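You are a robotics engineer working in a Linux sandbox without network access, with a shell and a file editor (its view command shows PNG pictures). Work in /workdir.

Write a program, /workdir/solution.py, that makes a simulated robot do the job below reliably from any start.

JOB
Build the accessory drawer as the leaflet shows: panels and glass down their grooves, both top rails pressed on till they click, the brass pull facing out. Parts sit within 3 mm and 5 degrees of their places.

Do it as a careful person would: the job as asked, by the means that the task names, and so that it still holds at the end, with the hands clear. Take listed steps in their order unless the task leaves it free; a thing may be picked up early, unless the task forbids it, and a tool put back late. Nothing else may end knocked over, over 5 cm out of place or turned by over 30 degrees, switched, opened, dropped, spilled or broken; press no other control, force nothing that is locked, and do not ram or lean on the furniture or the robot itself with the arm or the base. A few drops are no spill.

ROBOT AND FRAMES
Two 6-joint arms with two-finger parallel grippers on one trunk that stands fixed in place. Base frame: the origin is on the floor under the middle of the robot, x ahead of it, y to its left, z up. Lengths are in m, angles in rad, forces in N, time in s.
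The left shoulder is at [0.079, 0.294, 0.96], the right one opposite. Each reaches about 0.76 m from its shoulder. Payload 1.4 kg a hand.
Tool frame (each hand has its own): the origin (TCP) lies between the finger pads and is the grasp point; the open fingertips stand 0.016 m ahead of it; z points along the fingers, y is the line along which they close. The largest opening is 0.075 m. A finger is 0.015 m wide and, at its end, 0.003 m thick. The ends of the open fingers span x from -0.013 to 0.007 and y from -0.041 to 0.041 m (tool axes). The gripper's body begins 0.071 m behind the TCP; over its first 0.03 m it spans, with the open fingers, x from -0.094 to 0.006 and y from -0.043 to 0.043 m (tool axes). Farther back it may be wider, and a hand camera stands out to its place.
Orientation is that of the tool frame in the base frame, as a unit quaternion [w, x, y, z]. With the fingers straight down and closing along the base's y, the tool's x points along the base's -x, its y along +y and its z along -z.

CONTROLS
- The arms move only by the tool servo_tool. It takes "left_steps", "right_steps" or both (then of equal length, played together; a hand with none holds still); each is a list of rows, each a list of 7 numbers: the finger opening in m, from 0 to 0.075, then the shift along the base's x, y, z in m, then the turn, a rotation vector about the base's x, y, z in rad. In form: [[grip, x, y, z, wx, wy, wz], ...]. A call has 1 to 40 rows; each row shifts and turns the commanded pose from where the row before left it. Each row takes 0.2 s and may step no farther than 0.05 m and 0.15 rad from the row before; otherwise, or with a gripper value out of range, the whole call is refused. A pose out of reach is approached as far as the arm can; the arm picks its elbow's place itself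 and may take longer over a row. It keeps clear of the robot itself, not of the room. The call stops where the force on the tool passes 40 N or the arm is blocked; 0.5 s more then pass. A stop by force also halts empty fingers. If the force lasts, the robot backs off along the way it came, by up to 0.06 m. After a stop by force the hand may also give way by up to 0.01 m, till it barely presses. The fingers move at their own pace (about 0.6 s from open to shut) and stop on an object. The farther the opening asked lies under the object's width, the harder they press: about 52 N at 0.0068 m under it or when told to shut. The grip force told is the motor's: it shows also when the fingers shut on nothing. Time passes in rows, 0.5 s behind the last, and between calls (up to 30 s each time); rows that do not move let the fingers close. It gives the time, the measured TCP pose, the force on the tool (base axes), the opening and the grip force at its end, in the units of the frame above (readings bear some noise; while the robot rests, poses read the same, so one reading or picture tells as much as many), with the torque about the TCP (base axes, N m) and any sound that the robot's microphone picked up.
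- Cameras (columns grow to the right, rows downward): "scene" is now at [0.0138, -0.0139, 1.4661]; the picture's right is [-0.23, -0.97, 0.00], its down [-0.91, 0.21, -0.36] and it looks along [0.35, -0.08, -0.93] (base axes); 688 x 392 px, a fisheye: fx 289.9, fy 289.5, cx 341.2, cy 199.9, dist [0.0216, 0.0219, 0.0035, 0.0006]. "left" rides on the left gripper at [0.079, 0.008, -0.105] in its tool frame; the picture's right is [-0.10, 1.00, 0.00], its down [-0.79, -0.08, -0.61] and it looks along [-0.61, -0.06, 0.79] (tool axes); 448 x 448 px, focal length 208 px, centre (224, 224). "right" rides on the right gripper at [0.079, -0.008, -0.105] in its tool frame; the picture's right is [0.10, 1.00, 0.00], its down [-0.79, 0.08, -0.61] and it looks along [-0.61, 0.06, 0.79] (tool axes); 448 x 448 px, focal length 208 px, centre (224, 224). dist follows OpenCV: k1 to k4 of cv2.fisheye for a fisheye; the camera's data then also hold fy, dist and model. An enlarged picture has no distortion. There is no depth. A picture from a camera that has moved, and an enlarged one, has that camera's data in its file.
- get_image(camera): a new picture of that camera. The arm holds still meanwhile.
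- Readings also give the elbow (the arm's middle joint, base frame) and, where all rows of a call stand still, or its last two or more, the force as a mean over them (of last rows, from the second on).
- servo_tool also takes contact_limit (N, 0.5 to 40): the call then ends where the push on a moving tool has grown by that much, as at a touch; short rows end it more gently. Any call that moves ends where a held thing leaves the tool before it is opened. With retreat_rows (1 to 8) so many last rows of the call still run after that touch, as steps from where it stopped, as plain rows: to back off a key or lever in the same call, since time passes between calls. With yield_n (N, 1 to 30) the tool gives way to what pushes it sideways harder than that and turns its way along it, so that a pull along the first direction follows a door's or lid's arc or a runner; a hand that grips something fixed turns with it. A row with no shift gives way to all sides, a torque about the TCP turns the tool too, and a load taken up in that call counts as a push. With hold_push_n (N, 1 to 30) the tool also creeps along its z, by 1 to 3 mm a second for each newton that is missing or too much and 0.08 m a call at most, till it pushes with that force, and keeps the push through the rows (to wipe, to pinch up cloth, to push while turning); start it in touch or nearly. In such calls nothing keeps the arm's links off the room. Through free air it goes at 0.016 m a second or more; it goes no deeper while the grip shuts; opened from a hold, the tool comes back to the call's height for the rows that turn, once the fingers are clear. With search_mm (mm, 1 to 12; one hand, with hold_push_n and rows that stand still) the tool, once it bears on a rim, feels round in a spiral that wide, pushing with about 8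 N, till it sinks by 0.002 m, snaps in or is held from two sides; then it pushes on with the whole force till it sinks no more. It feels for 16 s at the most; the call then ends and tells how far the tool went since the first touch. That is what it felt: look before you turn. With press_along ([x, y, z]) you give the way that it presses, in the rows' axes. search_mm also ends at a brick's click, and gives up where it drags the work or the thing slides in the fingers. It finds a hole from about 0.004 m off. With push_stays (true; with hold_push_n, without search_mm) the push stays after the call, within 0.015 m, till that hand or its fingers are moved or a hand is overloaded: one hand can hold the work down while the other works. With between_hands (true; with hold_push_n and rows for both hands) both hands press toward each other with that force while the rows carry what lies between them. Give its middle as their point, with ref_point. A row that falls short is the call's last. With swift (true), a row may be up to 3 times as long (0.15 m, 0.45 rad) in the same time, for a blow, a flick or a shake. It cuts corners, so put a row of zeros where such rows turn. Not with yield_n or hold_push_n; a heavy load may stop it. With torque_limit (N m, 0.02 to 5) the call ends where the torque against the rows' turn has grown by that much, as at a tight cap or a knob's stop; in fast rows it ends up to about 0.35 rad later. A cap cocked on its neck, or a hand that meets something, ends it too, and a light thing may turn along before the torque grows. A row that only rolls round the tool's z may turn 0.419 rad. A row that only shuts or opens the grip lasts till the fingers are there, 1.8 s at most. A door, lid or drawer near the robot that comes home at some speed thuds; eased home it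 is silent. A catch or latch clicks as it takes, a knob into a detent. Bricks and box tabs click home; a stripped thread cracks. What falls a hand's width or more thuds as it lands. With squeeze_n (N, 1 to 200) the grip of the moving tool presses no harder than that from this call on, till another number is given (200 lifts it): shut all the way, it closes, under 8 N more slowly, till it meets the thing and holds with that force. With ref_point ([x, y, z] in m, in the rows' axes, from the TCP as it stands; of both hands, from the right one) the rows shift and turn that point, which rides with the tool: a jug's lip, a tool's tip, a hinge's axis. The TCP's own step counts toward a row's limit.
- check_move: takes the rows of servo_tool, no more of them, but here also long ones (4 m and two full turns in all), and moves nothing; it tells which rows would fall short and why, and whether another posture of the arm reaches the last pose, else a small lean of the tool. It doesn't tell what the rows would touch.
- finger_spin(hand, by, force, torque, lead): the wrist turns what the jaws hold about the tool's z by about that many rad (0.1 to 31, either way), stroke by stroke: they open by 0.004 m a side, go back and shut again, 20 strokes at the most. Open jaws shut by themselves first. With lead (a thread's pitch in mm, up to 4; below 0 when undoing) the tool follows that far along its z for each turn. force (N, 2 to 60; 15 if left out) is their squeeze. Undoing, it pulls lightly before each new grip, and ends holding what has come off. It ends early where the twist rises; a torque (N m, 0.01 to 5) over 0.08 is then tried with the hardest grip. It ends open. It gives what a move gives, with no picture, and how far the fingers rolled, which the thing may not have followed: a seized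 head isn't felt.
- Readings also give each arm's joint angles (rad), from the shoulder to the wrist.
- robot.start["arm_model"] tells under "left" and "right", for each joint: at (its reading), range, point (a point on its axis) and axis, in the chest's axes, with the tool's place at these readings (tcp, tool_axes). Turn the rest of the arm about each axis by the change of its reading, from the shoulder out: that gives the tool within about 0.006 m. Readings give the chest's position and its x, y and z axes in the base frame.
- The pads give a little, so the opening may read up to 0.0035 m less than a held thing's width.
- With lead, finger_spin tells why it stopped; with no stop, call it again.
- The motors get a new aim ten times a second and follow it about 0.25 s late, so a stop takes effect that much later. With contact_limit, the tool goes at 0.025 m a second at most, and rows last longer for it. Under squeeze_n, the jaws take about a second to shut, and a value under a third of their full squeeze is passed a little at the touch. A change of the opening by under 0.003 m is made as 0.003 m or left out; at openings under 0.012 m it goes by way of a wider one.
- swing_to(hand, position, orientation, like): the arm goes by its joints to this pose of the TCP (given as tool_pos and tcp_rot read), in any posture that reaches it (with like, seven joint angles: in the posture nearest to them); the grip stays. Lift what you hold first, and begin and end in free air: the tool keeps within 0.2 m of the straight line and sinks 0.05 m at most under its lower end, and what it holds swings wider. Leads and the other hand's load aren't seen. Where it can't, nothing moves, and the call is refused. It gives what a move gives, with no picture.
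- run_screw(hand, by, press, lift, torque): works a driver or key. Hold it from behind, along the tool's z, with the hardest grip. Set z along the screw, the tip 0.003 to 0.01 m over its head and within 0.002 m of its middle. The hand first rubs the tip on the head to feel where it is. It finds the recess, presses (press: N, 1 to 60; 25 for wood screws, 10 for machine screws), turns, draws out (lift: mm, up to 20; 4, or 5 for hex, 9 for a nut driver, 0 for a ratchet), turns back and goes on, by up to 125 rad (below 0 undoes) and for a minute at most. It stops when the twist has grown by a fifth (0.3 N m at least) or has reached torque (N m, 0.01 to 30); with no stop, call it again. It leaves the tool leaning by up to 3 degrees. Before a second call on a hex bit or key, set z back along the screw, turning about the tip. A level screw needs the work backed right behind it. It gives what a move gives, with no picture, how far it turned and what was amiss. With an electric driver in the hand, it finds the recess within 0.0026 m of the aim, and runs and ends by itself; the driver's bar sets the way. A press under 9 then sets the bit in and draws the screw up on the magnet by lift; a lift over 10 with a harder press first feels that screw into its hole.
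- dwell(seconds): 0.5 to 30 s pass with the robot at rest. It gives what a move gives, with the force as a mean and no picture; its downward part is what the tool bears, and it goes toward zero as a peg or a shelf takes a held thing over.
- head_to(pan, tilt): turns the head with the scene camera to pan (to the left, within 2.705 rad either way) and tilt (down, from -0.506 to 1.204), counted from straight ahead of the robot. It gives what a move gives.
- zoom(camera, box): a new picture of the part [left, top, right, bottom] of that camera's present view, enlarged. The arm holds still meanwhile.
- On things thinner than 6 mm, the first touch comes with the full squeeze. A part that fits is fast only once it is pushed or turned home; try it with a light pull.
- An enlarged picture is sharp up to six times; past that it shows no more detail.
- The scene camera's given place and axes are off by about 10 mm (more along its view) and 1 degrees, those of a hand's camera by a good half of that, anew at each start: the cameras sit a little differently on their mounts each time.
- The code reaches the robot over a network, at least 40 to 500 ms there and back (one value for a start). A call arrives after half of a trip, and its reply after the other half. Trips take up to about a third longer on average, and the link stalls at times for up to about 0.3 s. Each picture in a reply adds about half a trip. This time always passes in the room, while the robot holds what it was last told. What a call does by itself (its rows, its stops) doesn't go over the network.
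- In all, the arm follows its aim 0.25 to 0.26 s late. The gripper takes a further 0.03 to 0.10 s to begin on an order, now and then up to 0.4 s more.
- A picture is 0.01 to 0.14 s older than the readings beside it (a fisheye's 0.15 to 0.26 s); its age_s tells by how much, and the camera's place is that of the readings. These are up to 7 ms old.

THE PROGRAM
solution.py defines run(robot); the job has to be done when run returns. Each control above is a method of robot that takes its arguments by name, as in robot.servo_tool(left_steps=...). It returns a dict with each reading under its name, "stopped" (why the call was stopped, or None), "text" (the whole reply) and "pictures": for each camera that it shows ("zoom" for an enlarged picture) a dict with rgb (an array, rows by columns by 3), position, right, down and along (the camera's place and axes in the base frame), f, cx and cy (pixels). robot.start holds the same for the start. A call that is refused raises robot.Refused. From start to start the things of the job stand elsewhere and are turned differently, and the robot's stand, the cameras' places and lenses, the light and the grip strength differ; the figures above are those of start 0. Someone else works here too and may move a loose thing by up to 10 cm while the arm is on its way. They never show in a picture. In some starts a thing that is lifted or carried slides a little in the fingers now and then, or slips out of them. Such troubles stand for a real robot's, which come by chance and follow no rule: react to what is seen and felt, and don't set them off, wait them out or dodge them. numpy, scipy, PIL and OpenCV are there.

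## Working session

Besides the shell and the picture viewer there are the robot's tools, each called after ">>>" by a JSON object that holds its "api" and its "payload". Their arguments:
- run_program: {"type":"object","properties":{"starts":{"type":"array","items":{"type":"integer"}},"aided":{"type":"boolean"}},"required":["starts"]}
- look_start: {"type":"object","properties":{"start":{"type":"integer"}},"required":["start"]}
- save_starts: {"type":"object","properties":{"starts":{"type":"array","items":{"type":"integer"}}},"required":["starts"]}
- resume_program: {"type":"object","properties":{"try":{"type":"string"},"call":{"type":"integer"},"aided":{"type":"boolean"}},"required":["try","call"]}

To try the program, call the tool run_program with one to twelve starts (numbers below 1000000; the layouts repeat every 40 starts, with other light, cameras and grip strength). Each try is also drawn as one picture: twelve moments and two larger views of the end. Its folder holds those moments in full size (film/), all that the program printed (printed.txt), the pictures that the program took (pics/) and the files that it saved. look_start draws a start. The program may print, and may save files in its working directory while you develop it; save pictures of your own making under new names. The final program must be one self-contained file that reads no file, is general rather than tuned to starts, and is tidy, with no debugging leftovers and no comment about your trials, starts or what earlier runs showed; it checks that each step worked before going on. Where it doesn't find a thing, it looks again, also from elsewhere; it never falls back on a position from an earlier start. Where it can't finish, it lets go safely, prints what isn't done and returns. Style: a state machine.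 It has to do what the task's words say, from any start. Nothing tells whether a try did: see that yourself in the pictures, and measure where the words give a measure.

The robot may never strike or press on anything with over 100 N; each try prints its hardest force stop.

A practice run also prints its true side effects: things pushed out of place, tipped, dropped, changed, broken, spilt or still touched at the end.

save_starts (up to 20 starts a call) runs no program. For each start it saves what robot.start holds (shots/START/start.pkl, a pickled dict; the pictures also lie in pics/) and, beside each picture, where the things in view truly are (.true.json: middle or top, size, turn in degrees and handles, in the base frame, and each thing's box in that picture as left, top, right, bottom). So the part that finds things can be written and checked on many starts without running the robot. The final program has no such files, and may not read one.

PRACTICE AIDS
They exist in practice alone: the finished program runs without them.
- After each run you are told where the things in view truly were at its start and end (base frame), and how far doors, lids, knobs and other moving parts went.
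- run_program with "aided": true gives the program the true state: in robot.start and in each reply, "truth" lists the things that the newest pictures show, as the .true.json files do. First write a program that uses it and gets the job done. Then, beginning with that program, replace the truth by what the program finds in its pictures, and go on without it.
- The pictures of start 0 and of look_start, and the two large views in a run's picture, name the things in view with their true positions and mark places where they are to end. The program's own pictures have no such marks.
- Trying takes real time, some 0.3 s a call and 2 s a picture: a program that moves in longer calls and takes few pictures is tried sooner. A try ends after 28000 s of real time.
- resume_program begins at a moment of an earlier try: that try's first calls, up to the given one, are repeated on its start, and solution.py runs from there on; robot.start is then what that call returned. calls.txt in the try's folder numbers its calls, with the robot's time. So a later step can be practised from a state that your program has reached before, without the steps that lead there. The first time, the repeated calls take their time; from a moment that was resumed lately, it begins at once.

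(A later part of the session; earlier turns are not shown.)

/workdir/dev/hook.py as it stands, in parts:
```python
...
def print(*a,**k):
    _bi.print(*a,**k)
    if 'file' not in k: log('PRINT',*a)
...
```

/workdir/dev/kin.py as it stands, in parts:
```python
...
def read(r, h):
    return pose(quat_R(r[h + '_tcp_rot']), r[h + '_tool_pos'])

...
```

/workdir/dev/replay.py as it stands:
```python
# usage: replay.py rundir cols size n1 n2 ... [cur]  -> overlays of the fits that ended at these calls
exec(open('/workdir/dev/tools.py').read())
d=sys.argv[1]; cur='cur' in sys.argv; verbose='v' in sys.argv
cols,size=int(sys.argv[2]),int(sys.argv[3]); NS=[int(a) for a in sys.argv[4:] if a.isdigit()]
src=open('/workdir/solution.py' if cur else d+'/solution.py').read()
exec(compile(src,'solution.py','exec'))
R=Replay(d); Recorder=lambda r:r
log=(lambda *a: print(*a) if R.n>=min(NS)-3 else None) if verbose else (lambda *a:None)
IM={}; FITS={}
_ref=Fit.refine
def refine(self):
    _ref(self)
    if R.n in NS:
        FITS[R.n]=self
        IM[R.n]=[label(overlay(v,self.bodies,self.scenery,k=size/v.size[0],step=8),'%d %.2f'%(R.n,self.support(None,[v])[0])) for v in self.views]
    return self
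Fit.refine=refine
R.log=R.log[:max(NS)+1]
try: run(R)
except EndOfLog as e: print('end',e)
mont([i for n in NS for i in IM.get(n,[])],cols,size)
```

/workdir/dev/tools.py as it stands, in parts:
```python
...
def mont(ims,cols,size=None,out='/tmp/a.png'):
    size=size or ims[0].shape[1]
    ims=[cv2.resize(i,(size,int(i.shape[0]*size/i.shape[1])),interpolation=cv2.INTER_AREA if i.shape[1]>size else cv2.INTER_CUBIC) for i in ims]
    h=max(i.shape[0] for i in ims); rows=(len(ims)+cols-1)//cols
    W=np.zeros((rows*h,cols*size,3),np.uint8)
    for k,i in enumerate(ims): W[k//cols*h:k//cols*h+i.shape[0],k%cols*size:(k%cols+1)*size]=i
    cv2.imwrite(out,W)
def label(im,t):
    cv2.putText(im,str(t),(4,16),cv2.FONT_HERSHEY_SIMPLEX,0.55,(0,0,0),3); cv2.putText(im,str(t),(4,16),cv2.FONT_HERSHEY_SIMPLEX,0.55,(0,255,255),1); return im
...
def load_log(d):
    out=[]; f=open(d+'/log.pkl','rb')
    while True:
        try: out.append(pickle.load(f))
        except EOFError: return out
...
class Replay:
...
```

```bash
cd /workdir && cat > dev/pic.py <<'E'
# usage: pic.py rundir cols size n1 n2 ... -> pictures taken at these calls
exec(open('/workdir/dev/tools.py').read())
R=Replay(sys.argv[1])
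mont([label(cv2.imread(R.d+'/pics/'+R.files[int(n)]),n) for n in sys.argv[4:]],int(sys.argv[2]),int(sys.argv[3]))
E
python3 - <<'E'
exec(open('/workdir/dev/tools.py').read())
L=load_log('runs/014_start7')
for n in (220,221,223): print({k[6:]:v for k,v in L[n][3].items() if k.startswith('right_') and 'elbow' not in k and 'joint' not in k})
A=Replay('runs/014_start7');B=Replay('runs/014_start5')
g=lambda R,n:label(cv2.imread(R.d+'/pics/'+R.files[n]),n)
mont([g(A,219),g(A,222),g(B,385),g(B,395),g(B,398),g(B,399)],3,400)
E
```

```text
{'tool_pos': [0.4401, -0.3, 0.8028], 'tcp_rot': [0.017, -0.016, 1.0, -0.021], 'contact_force': [-1.4, -0.2, 0.9], 'mean force': [-2.74, -0.9, 0.33], 'wrist_torque': [0.05, 0.0, 0.0], 'opening': 0.0036, 'grip_force': 57.8}
{'tool_pos': [0.4361, -0.2989, 0.8289], 'tcp_rot': [0.007, -0.017, 1.0, -0.021], 'contact_force': [0.6, -0.3, -2.5], 'wrist_torque': [0.03, -0.04, 0.03], 'opening': 0.0043, 'grip_force': 0.0}
{'tool_pos': [0.4412, -0.2997, 0.8471], 'tcp_rot': [0.014, -0.015, 1.0, -0.02], 'contact_force': [-0.1, -0.3, -3.8], 'wrist_torque': [0.02, -0.07, 0.01], 'opening': 0.0, 'grip_force': 39.6}
```

View /tmp/a.png

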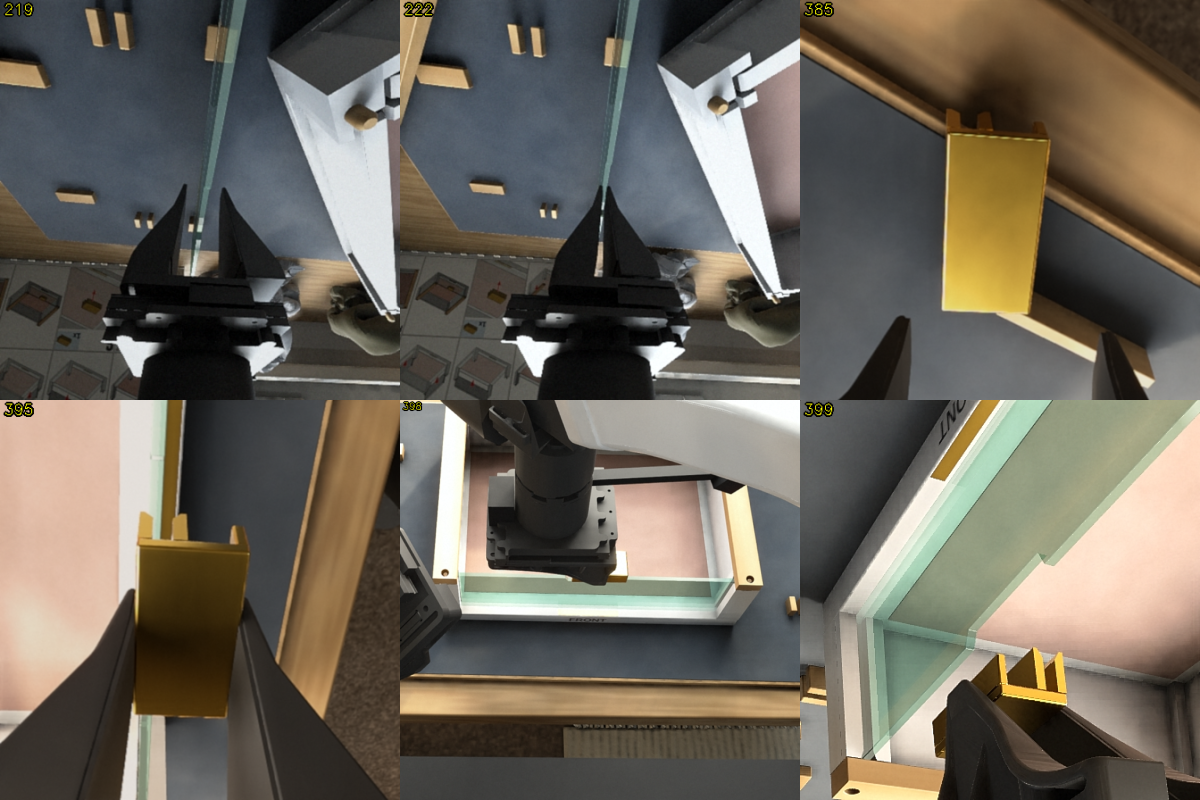

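```bash
cd /workdir && sed -n '/TASK back/,/TASK first side/p' runs/014_start5/dbg.txt | grep obs | cut -c1-200; time python3 dev/replay.py runs/014_start5 4 380 68 401
```

```text
   20 obs r[1.00 1.38 1.73 deg 14.1 0.4 -7.1 mm] board 0.77 floor 0.92 panel 0.98 d[-1.51 0.01 -0.10 deg -0.0 -0.9 0.0 mm]
   22 obs r[0.84 1.40 1.53 deg 13.8 1.5 -7.1 mm] board 0.76 floor 0.89 panel 0.97 d[-0.19 0.00 0.04 deg 0.0 -0.2 0.0 mm]
   24 obs r[0.74 1.30 1.61 deg 13.7 2.2 -6.6 mm] board 0.79 floor 0.82 panel 0.76 d[0.14 0.00 0.09 deg -0.0 0.3 0.0 mm]
   27 obs r[0.75 1.50 1.49 deg 14.1 1.8 -6.7 mm] board 0.81 floor 0.85 panel 0.98 d[-0.28 -0.34 0.33 deg 0.0 -0.3 0.4 mm]
   29 obs r[0.19 1.88 2.07 deg 5.5 14.0 -2.5 mm] board 0.66 floor 0.91 panel 0.94 d[-1.19 1.02 0.30 deg -0.0 -1.0 1.3 mm]
   31 obs l[0.27 0.84 -0.46 deg 5.5 -7.9 -5.7 mm] board 0.69 floor 0.83 
   34 obs l[0.28 0.84 -0.56 deg 5.7 -7.3 -6.0 mm] floor 0.83/0.95/0.86 panel 0.94/0.86/0.85 d[2.02 -0.90 0.35 deg 0.0 -0.8 -2.3 mm]
   38 obs l[0.47 0.92 -0.50 deg 5.5 -7.1 -5.9 mm] floor 0.82/0.97/0.96 panel 0.95/0.92/0.96 d[0.04 0.25 -0.21 deg -0.9 -0.1 -0.4 mm]
   42 obs l[0.37 0.86 -0.62 deg 5.5 -7.0 -5.8 mm] floor 0.83/0.97/0.96 panel 0.85/0.66/0.77 d[-0.33 0.03 -0.08 deg -0.6 -0.6 -0.3 mm]
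   46 obs l[0.39 0.86 -0.62 deg 5.5 -7.1 -5.8 mm] floor 0.78/0.97/0.96 panel 0.92/0.90/0.92 d[0.24 -0.05 0.00 deg 0.2 0.1 0.1 mm]
   50 obs l[0.36 0.85 -0.59 deg 5.5 -7.2 -5.9 mm] floor 0.82/0.95/0.96 panel 0.88/0.92/0.91 d[0.07 -0.00 0.05 deg 0.2 0.2 -0.6 mm]
   54 obs l[0.36 0.84 -0.60 deg 5.5 -7.2 -5.8 mm] floor 0.83/0.98/0.95 panel 0.89/0.88/0.91 d[-0.26 0.05 0.02 deg -0.1 -0.3 0.5 mm]
   58 obs l[0.35 0.84 -0.58 deg 5.5 -7.1 -5.8 mm] floor 0.83/0.97/0.96 panel 0.85/0.89/0.92 d[0.26 0.14 -0.17 deg -1.3 -1.0 -0.7 mm]
   62 obs l[0.40 0.85 -0.58 deg 5.6 -7.4 -5.7 mm] floor 0.54/0.96/0.82 panel 0.89/0.79/0.71 d[-0.51 -0.20 0.11 deg 0.2 1.6 0.6 mm]
   68 obs l[0.41 0.85 -0.56 deg 5.5 -7.5 -5.7 mm] floor 0.54/0.96/0.80 panel 0.92/0.85/0.71 d[0.59 0.15 0.00 deg 0.1 -0.8 -0.5 mm]
end (402, 'zoom')
real	0m45.477s
user	1m19.486s
sys	0m2.289s
```

View /tmp/a.png

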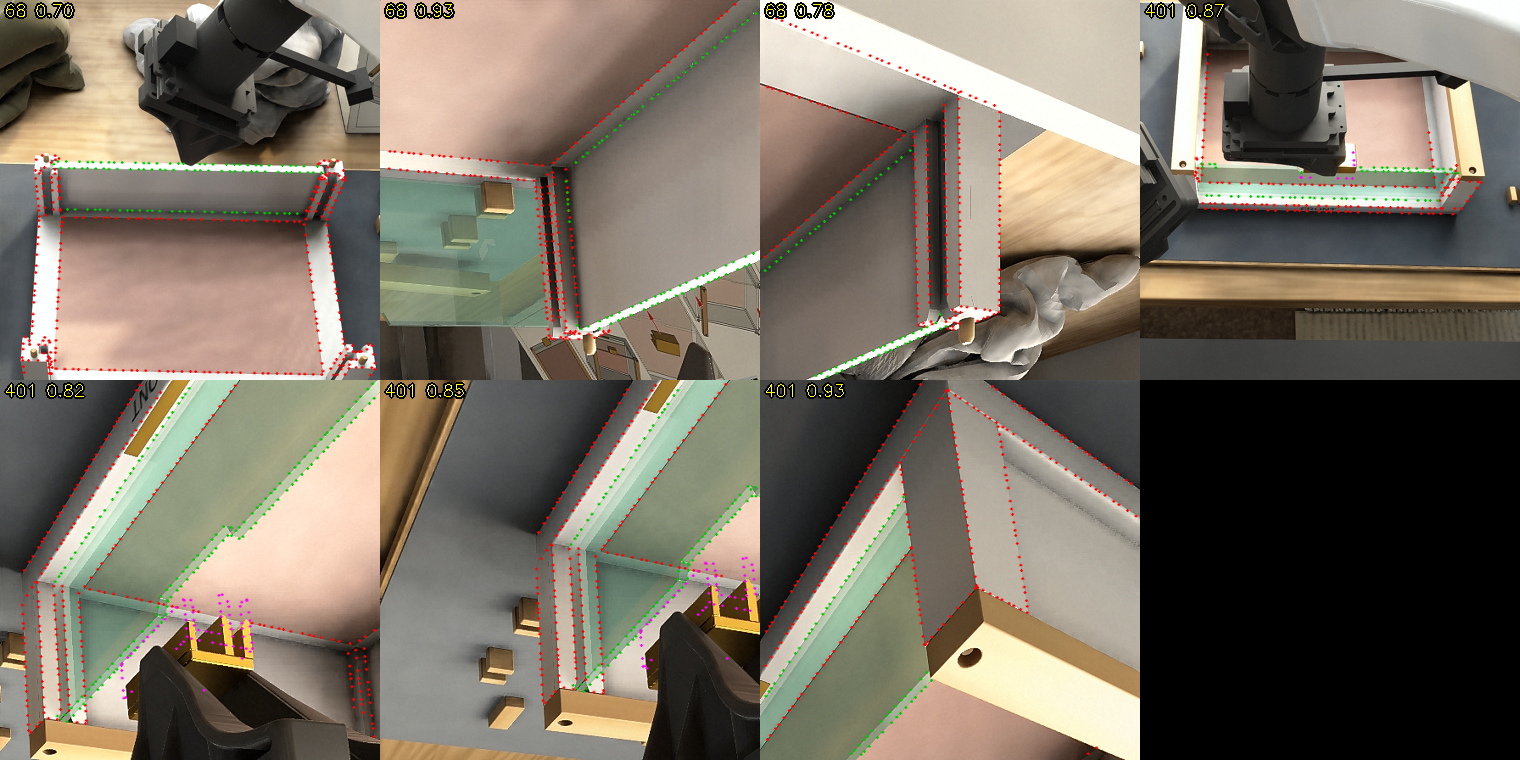

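```bash
cd /workdir && wc -l src/*.py dev/*.py && cat src/a_geom.py
```

```text
   333 src/a_geom.py
   276 src/b_vision.py
   171 src/c_arm.py
   285 src/d_world.py
    90 src/e_move.py
   255 src/f_plan.py
   238 src/g_job.py
    25 dev/e1.py
    31 dev/e2.py
    35 dev/e3.py
    14 dev/e4.py
    16 dev/e5.py
    50 dev/e6.py
    32 dev/e7.py
     3 dev/ed.py
    19 dev/feas.py
    50 dev/fing.py
    15 dev/g1.py
    29 dev/g2.py
    55 dev/g3.py
   119 dev/geo.py
    38 dev/hook.py
    42 dev/kin.py
    12 dev/mont.py
     4 dev/pic.py
    52 dev/reach.py
    30 dev/rec.py
    21 dev/replay.py
    21 dev/simplan.py
    84 dev/tools.py
  2445 total
"""Builds the accessory drawer: back, sides, glass, top rails, brass pull.

Every part has an edge model that is fitted to the pictures of the head and hand
cameras. A part is carried to just above its place, steered in by sight from two
sides, lowered, and checked again after the hand has left it.
"""
from itertools import product

import cv2
import numpy as np
from scipy.spatial.transform import Rotation

MM = 0.001
DEG = np.pi / 180
HANDS = ('left', 'right')
BOARD_TOP = 0.748


# ---------------------------------------------------------------- poses

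def rot(vector):
    return cv2.Rodrigues(np.asarray(vector, float).reshape(3))[0]


def rot_x(angle):
    return rot([angle, 0, 0])


def rot_y(angle):
    return rot([0, angle, 0])


def rot_z(angle):
    return rot([0, 0, angle])


def rotvec(matrix):
    return Rotation.from_matrix(matrix).as_rotvec()


def pose(turn=np.eye(3), place=(0, 0, 0)):
    out = np.eye(4)
    out[:3, :3] = turn
    out[:3, 3] = place
    return out


def shift(x=0.0, y=0.0, z=0.0):
    return pose(place=(x, y, z))


def spot(x, y, z, yaw=0):
    """A level pose, from millimetres and degrees."""
    return pose(rot_z(yaw * DEG), np.array([x, y, z]) * MM)


def raised(frames, height):
    return shift(z=height) @ frames


def flat_pose(x, y, yaw, z=BOARD_TOP):
    return pose(rot_z(yaw), (x, y, z))


def inv(frame):
    return np.linalg.inv(frame)


def from_twist(twist):
    return pose(rot(twist[:3]), twist[3:])


def to_twist(frame):
    return np.r_[rotvec(frame[:3, :3]), frame[:3, 3]]


def between(start, end, share):
    return start @ from_twist(share * to_twist(inv(start) @ end))


def apply(frame, points):
    return points @ np.swapaxes(frame[..., :3, :3], -1, -2) + frame[..., None, :3, 3]


def yaw_of(frame):
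    return np.arctan2(frame[..., 1, 0], frame[..., 0, 0])


def near(one, other, degrees, millimetres):
    twist = to_twist(inv(one) @ other)
    return norm(twist[:3]) < degrees * DEG and norm(twist[3:]) < millimetres * MM


def norm(vectors):
    return np.linalg.norm(vectors, axis=-1)


def spread(degrees, millimetres):
    """Covariance of a pose from its standard deviations about and along its axes."""
    deviations = np.r_[np.ones(3) * degrees * DEG, np.ones(3) * millimetres * MM]
    return np.diag(deviations ** 2 + 1e-14)


def tool_turn(yaw, lean):
    """Fingers down, leaning by `lean` toward the heading `yaw`."""
    return rot_z(yaw) @ rot_y(np.pi - lean)


# ---------------------------------------------------------------- shapes (in mm)

def rectangle(x0, x1, y0, y1, z):
    return [(x0, y0, z), (x1, y0, z), (x1, y1, z), (x0, y1, z)]


def block(x0, x1, y0, y1, z0, z1):
    return np.array(rectangle(x0, x1, y0, y1, z0) + rectangle(x0, x1, y0, y1, z1), float)


def chain(points):
    return list(zip(points[:-1], points[1:]))


def loop(points):
    return chain(list(points) + [points[0]])


def prism_lines(near, far):
    return loop(near) + loop(far) + list(zip(near, far))


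def block_lines(corners):
    return prism_lines(corners[:4], corners[4:])


def points_along(lines, step):
    """Points on the lines, the lines' directions there, and a rank to thin them by."""
    lines = np.array(lines, float).reshape(-1, 2, 3)
    way = lines[:, 1] - lines[:, 0]
    counts = np.ceil(norm(way) / step).astype(int)
    line = np.repeat(np.arange(len(lines)), counts)
    index = np.arange(len(line))
    share = (index - (np.cumsum(counts) - counts)[line] + 0.5) / counts[line]
    return ((lines[line, 0] + way[line] * share[:, None]) * MM,
            way[line] / norm(way[line])[:, None], index * 0.618034 % 1)


class Shape:
    """Convex blocks that hide and obstruct, and the edges that show in pictures."""
    FACES = np.array([(0, 1, 2), (4, 5, 6), (0, 1, 5), (1, 2, 6), (2, 3, 7), (3, 0, 4)])

    def __init__(self, blocks, lines=(), tint=None, clear=False, coarse=8):
        self.corners = np.array(blocks, float) * MM
        a, b, c = np.moveaxis(self.corners[:, self.FACES], 2, 0)
        normal = np.cross(b - a, c - a)
        outward = np.sign((normal * (a - self.corners.mean(1, keepdims=True))).sum(2))
        normal *= (outward / norm(normal))[..., None]
        self.planes = np.concatenate([normal, -(normal * a).sum(2, keepdims=True)], 2)
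        self.points, self.tangents, self.rank = points_along(lines, 1)
        every = self.corners.reshape(-1, 3)
        ribs = points_along([line for b in blocks for line in block_lines(b)], coarse)[0]
        self.hull = np.unique(np.vstack([ribs, every]).round(4), axis=0)
        self.half = every.max(0)
        self.box = block(*np.c_[every.min(0), every.max(0)].ravel())
        self.tint = tint
        self.clear = clear


GREEN = np.array([-60.0, 60.0, 0.0])
AMBER = np.array([15.0, 0.0, -15.0])
DARK = np.array([-15.0, -15.0, -15.0])
FLOOR_TOP, POST_TOP, PIN_TOP, PANEL_HALF = 16, 88, 97, 35.6
HOLES = (-104, 104)


def post_parts(groove):
    """Blocks and lines of a corner post, measured inward from the drawer's corner."""
    side, lead, mouth = 4.4, 1.5, POST_TOP - 5
    blocks = [block(9, 13, 4, 8, POST_TOP, PIN_TOP)]
    for extra, top in ((0, mouth), (lead, POST_TOP)):
        a, b = side + extra, groove + extra
        blocks += [block(0, 16.4 - extra, 0, 16.4 - extra, 1, top), block(0, 22, 0, 11 - b, 1, top),
                   block(0, 11 - a, 0, 22, 1, top), block(11 + a, 22, 11 + b, 22, 1, top)]
    a, b, core = side + lead, groove + lead, 16.4 - lead
    outline = [(0, 0), (22, 0), (22, 11 - b), (core, 11 - b), (core, core), (11 - a, core), (11 - a, 22), (0, 22)]
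    lines = loop([(x, y, POST_TOP) for x, y in outline]) + loop(rectangle(11 + a, 22, 11 + b, 22, POST_TOP))
    lines += [((x, y, FLOOR_TOP), (x, y, POST_TOP)) for x in (0, 22) for y in (0, 22)]
    for s in (-1, 1):
        lines += [((22, 11 + s * groove, FLOOR_TOP), (22, 11 + s * groove, mouth)),
                  ((11 + s * side, 22, FLOOR_TOP), (11 + s * side, 22, mouth))]
    return np.array(blocks), np.array(lines, float)


def drawer_shape():
    blocks = [block(-149.8, 149.8, -109.8, 109.8, 0, FLOOR_TOP - 0.2)]
    lines = loop(blocks[0][4:]) + loop(rectangle(-149.8, 149.8, -109.8, 109.8, 0.7))
    lines += loop(rectangle(-126, 126, -86, 86, FLOOR_TOP + 0.4))
    for sy, groove in ((1, 4.4), (-1, 2.3)):
        for sx in (1, -1):
            for whole, piece in zip((blocks, lines), post_parts(groove)):
                whole += list(piece * [-sx, -sy, 1] + [150 * sx, 110 * sy, 0])
    return Shape(blocks, lines)


def board_shape():
    fittings = [block(-278, -222, -138, -134, 0, 16)]
    for x, half, places in ((215, 2, (-90, 90)), (280, 4, (-90, 90)), (-215, 4, (-30, 90)), (-280, 4, (-30, 90))):
        fittings += [block(x + s * (half + 0.8), x + s * (half + 6.6), y - 7.8, y + 7.8, 0, 13.6)
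                     for y in places for s in (-1, 1)]
    fittings += [block(x - 19.8, x + 19.8, y - 6.8, y + 6.8, 0, 8) for x in (-355, 355) for y in (-60, 60)]
    lines = loop(rectangle(-437.5, 437.5, -167.5, 167.5, 0.2)) + [line for b in fittings for line in block_lines(b)]
    return Shape([block(-440, 440, -170, 170, -8, 0)] + fittings, lines, coarse=50)


def room_shape():
    """The table, and the robot's trunk and neck, in the base frame."""
    return Shape([block(140, 1200, -1200, 1200, 600, 740), block(-200, 150, -405, 405, 600, 900),
                  block(-100, 70, -80, 80, 900, 1400)], coarse=500)


def backdrop_shape():
    """The clothes and the leaflet behind the board."""
    return Shape([block(-500, 500, 195, 600, -8, 87), block(190, 700, 225, 600, -8, 260)], coarse=500)


def panel_shape(half):
    body = block(-half, half, -4, 4, -PANEL_HALF, PANEL_HALF)
    lines = [line for y in (-4, 4) for s in (-1, 1) for line in (
        ((2 - half, y, s * PANEL_HALF), (half - 2, y, s * PANEL_HALF)),
        ((s * half, y, 2 - PANEL_HALF), (s * half, y, PANEL_HALF - 2)))]
    return Shape([body], lines)


def glass_shape():
    top, notch = PANEL_HALF, PANEL_HALF - 6
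    outline = [(-133, -top), (133, -top), (133, top), (27.5, top),
               (24.5, notch), (-24.5, notch), (-27.5, top), (-133, top)]
    blocks = [block(-133, 133, -2, 2, -top, notch)] + [block(27.5 * s, 133 * s, -2, 2, 0, top) for s in (-1, 1)]
    return Shape(blocks, prism_lines(*([(x, y, z) for x, z in outline] for y in (-2, 2))), GREEN, clear=True)


def rail_shape():
    body = block(-109.9, 109.9, -10.9, 10.9, -5.9, 5.9)
    lines = block_lines(body)
    lines += [line for line in lines if line[0][0] == line[1][0]]
    for x in HOLES:
        for z in (-6, 6):
            lines += loop([(x + 3.3 * np.cos(a), 3.3 * np.sin(a), z) for a in np.arange(24) * np.pi / 12]) * 6
    return Shape([body], lines, AMBER)


def pull_shape():
    outline = [(-12.5, -4.7), (-12.5, 9), (12.5, 9), (12.5, -9), (10.9, -9), (9.2, -6.6), (9.2, 5.4),
               (4.6, 5.4), (4.6, -6.6), (2.9, -9), (1.2, -9), (1.2, 5.4), (-9.5, 5.4), (-9.5, -4.7)]
    near, far = ([(x, y, z) for y, z in outline] for x in (-24, 24))
    blocks = [block(-24, 24, y0, y1, z, 9) for y0, y1, z in (
        (-12.5, 12.5, 5.4), (-12.5, -9.5, -4.7), (1.2, 4.6, -6.6), (9.2, 12.5, -6.6), (1.2, 2.9, -9), (10.9, 12.5, -9))]
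    return Shape(blocks, loop(near) + loop(far) + list(zip(near[:4], far[:4])), AMBER)


def finger_shape(side):
    levels = [(15.8, -5, 2.6), (4, -16, 4.7), (-11.3, -25.8, 7.45), (-41, -45, 19.8), (-55, -100, 25), (-70, -100, 25)]
    cuts = [rectangle(back, 6, 0, side * thick, z) for z, back, thick in levels]
    outline = [(6, side * thick, z) for z, _, thick in levels[3::-1]] + [(6, 0, 15.8)]
    outline += [(back, 0, z) for z, back, _ in levels[:4]]
    return Shape([np.array(a + b, float) for a, b in chain(cuts)], chain(outline), DARK, coarse=12)


def palm_shape():
    return Shape([block(-100, 7, -50, 50, -94, -65), block(-72, -16, -28, 28, -195, -94),
                  block(-16, 82, -14, 14, -128, -117)], coarse=20)


class Body:
    """A frame whose pose is estimated, perhaps riding on another and with a shape."""

    def __init__(self, shape=None, parent=None, frame=np.eye(4)):
        self.shape = shape
        self.parent = parent
        self.expect(frame, spread(0, 0))

    def expect(self, frame, cov):
        """Set what is believed of the pose before the next pictures are fitted."""
        self.local = self.prior = frame
        self.cov = self.prior_cov = cov

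    def loosen(self, cov):
        self.expect(self.local, self.cov + cov)

    def attach(self, parent):
        frame = self.world if parent is None else inv(parent.world) @ self.world
        self.parent = parent
        self.expect(frame, self.cov)

    def rides_on(self, other):
        return self is other or (self.parent is not None and self.parent.rides_on(other))

    @property
    def world(self):
        return self.local if self.parent is None else self.parent.world @ self.local

    @property
    def box(self):
        return apply(self.world, self.shape.box)

    @property
    def blocks(self):
        return apply(self.world, self.shape.corners)

    @property
    def hull(self):
        return apply(self.world, self.shape.hull)

    @property
    def planes(self):
        return self.shape.planes @ inv(self.world)


def clearance(points, bodies, margins=0.0, enough=0.05):
    """Least distance, beyond their margins, of each set of points (..., n, 3) from the bodies."""
    flat = points.reshape(-1, 3).astype(np.float32)
    least = np.full(len(flat), enough, np.float32)
    for body in bodies:
        box = body.box
        close = np.flatnonzero(((flat > box.min(0) - enough) & (flat < box.max(0) + enough)).all(1))
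        if len(close):
            spots = flat[close].T
            found = least[close]
            for planes in body.planes.astype(np.float32):
                found = np.minimum(found, (planes[:, :3] @ spots + planes[:, 3:]).max(0))
            least[close] = found
    return (least.reshape(points.shape[:-1]) - margins).min(-1)
```

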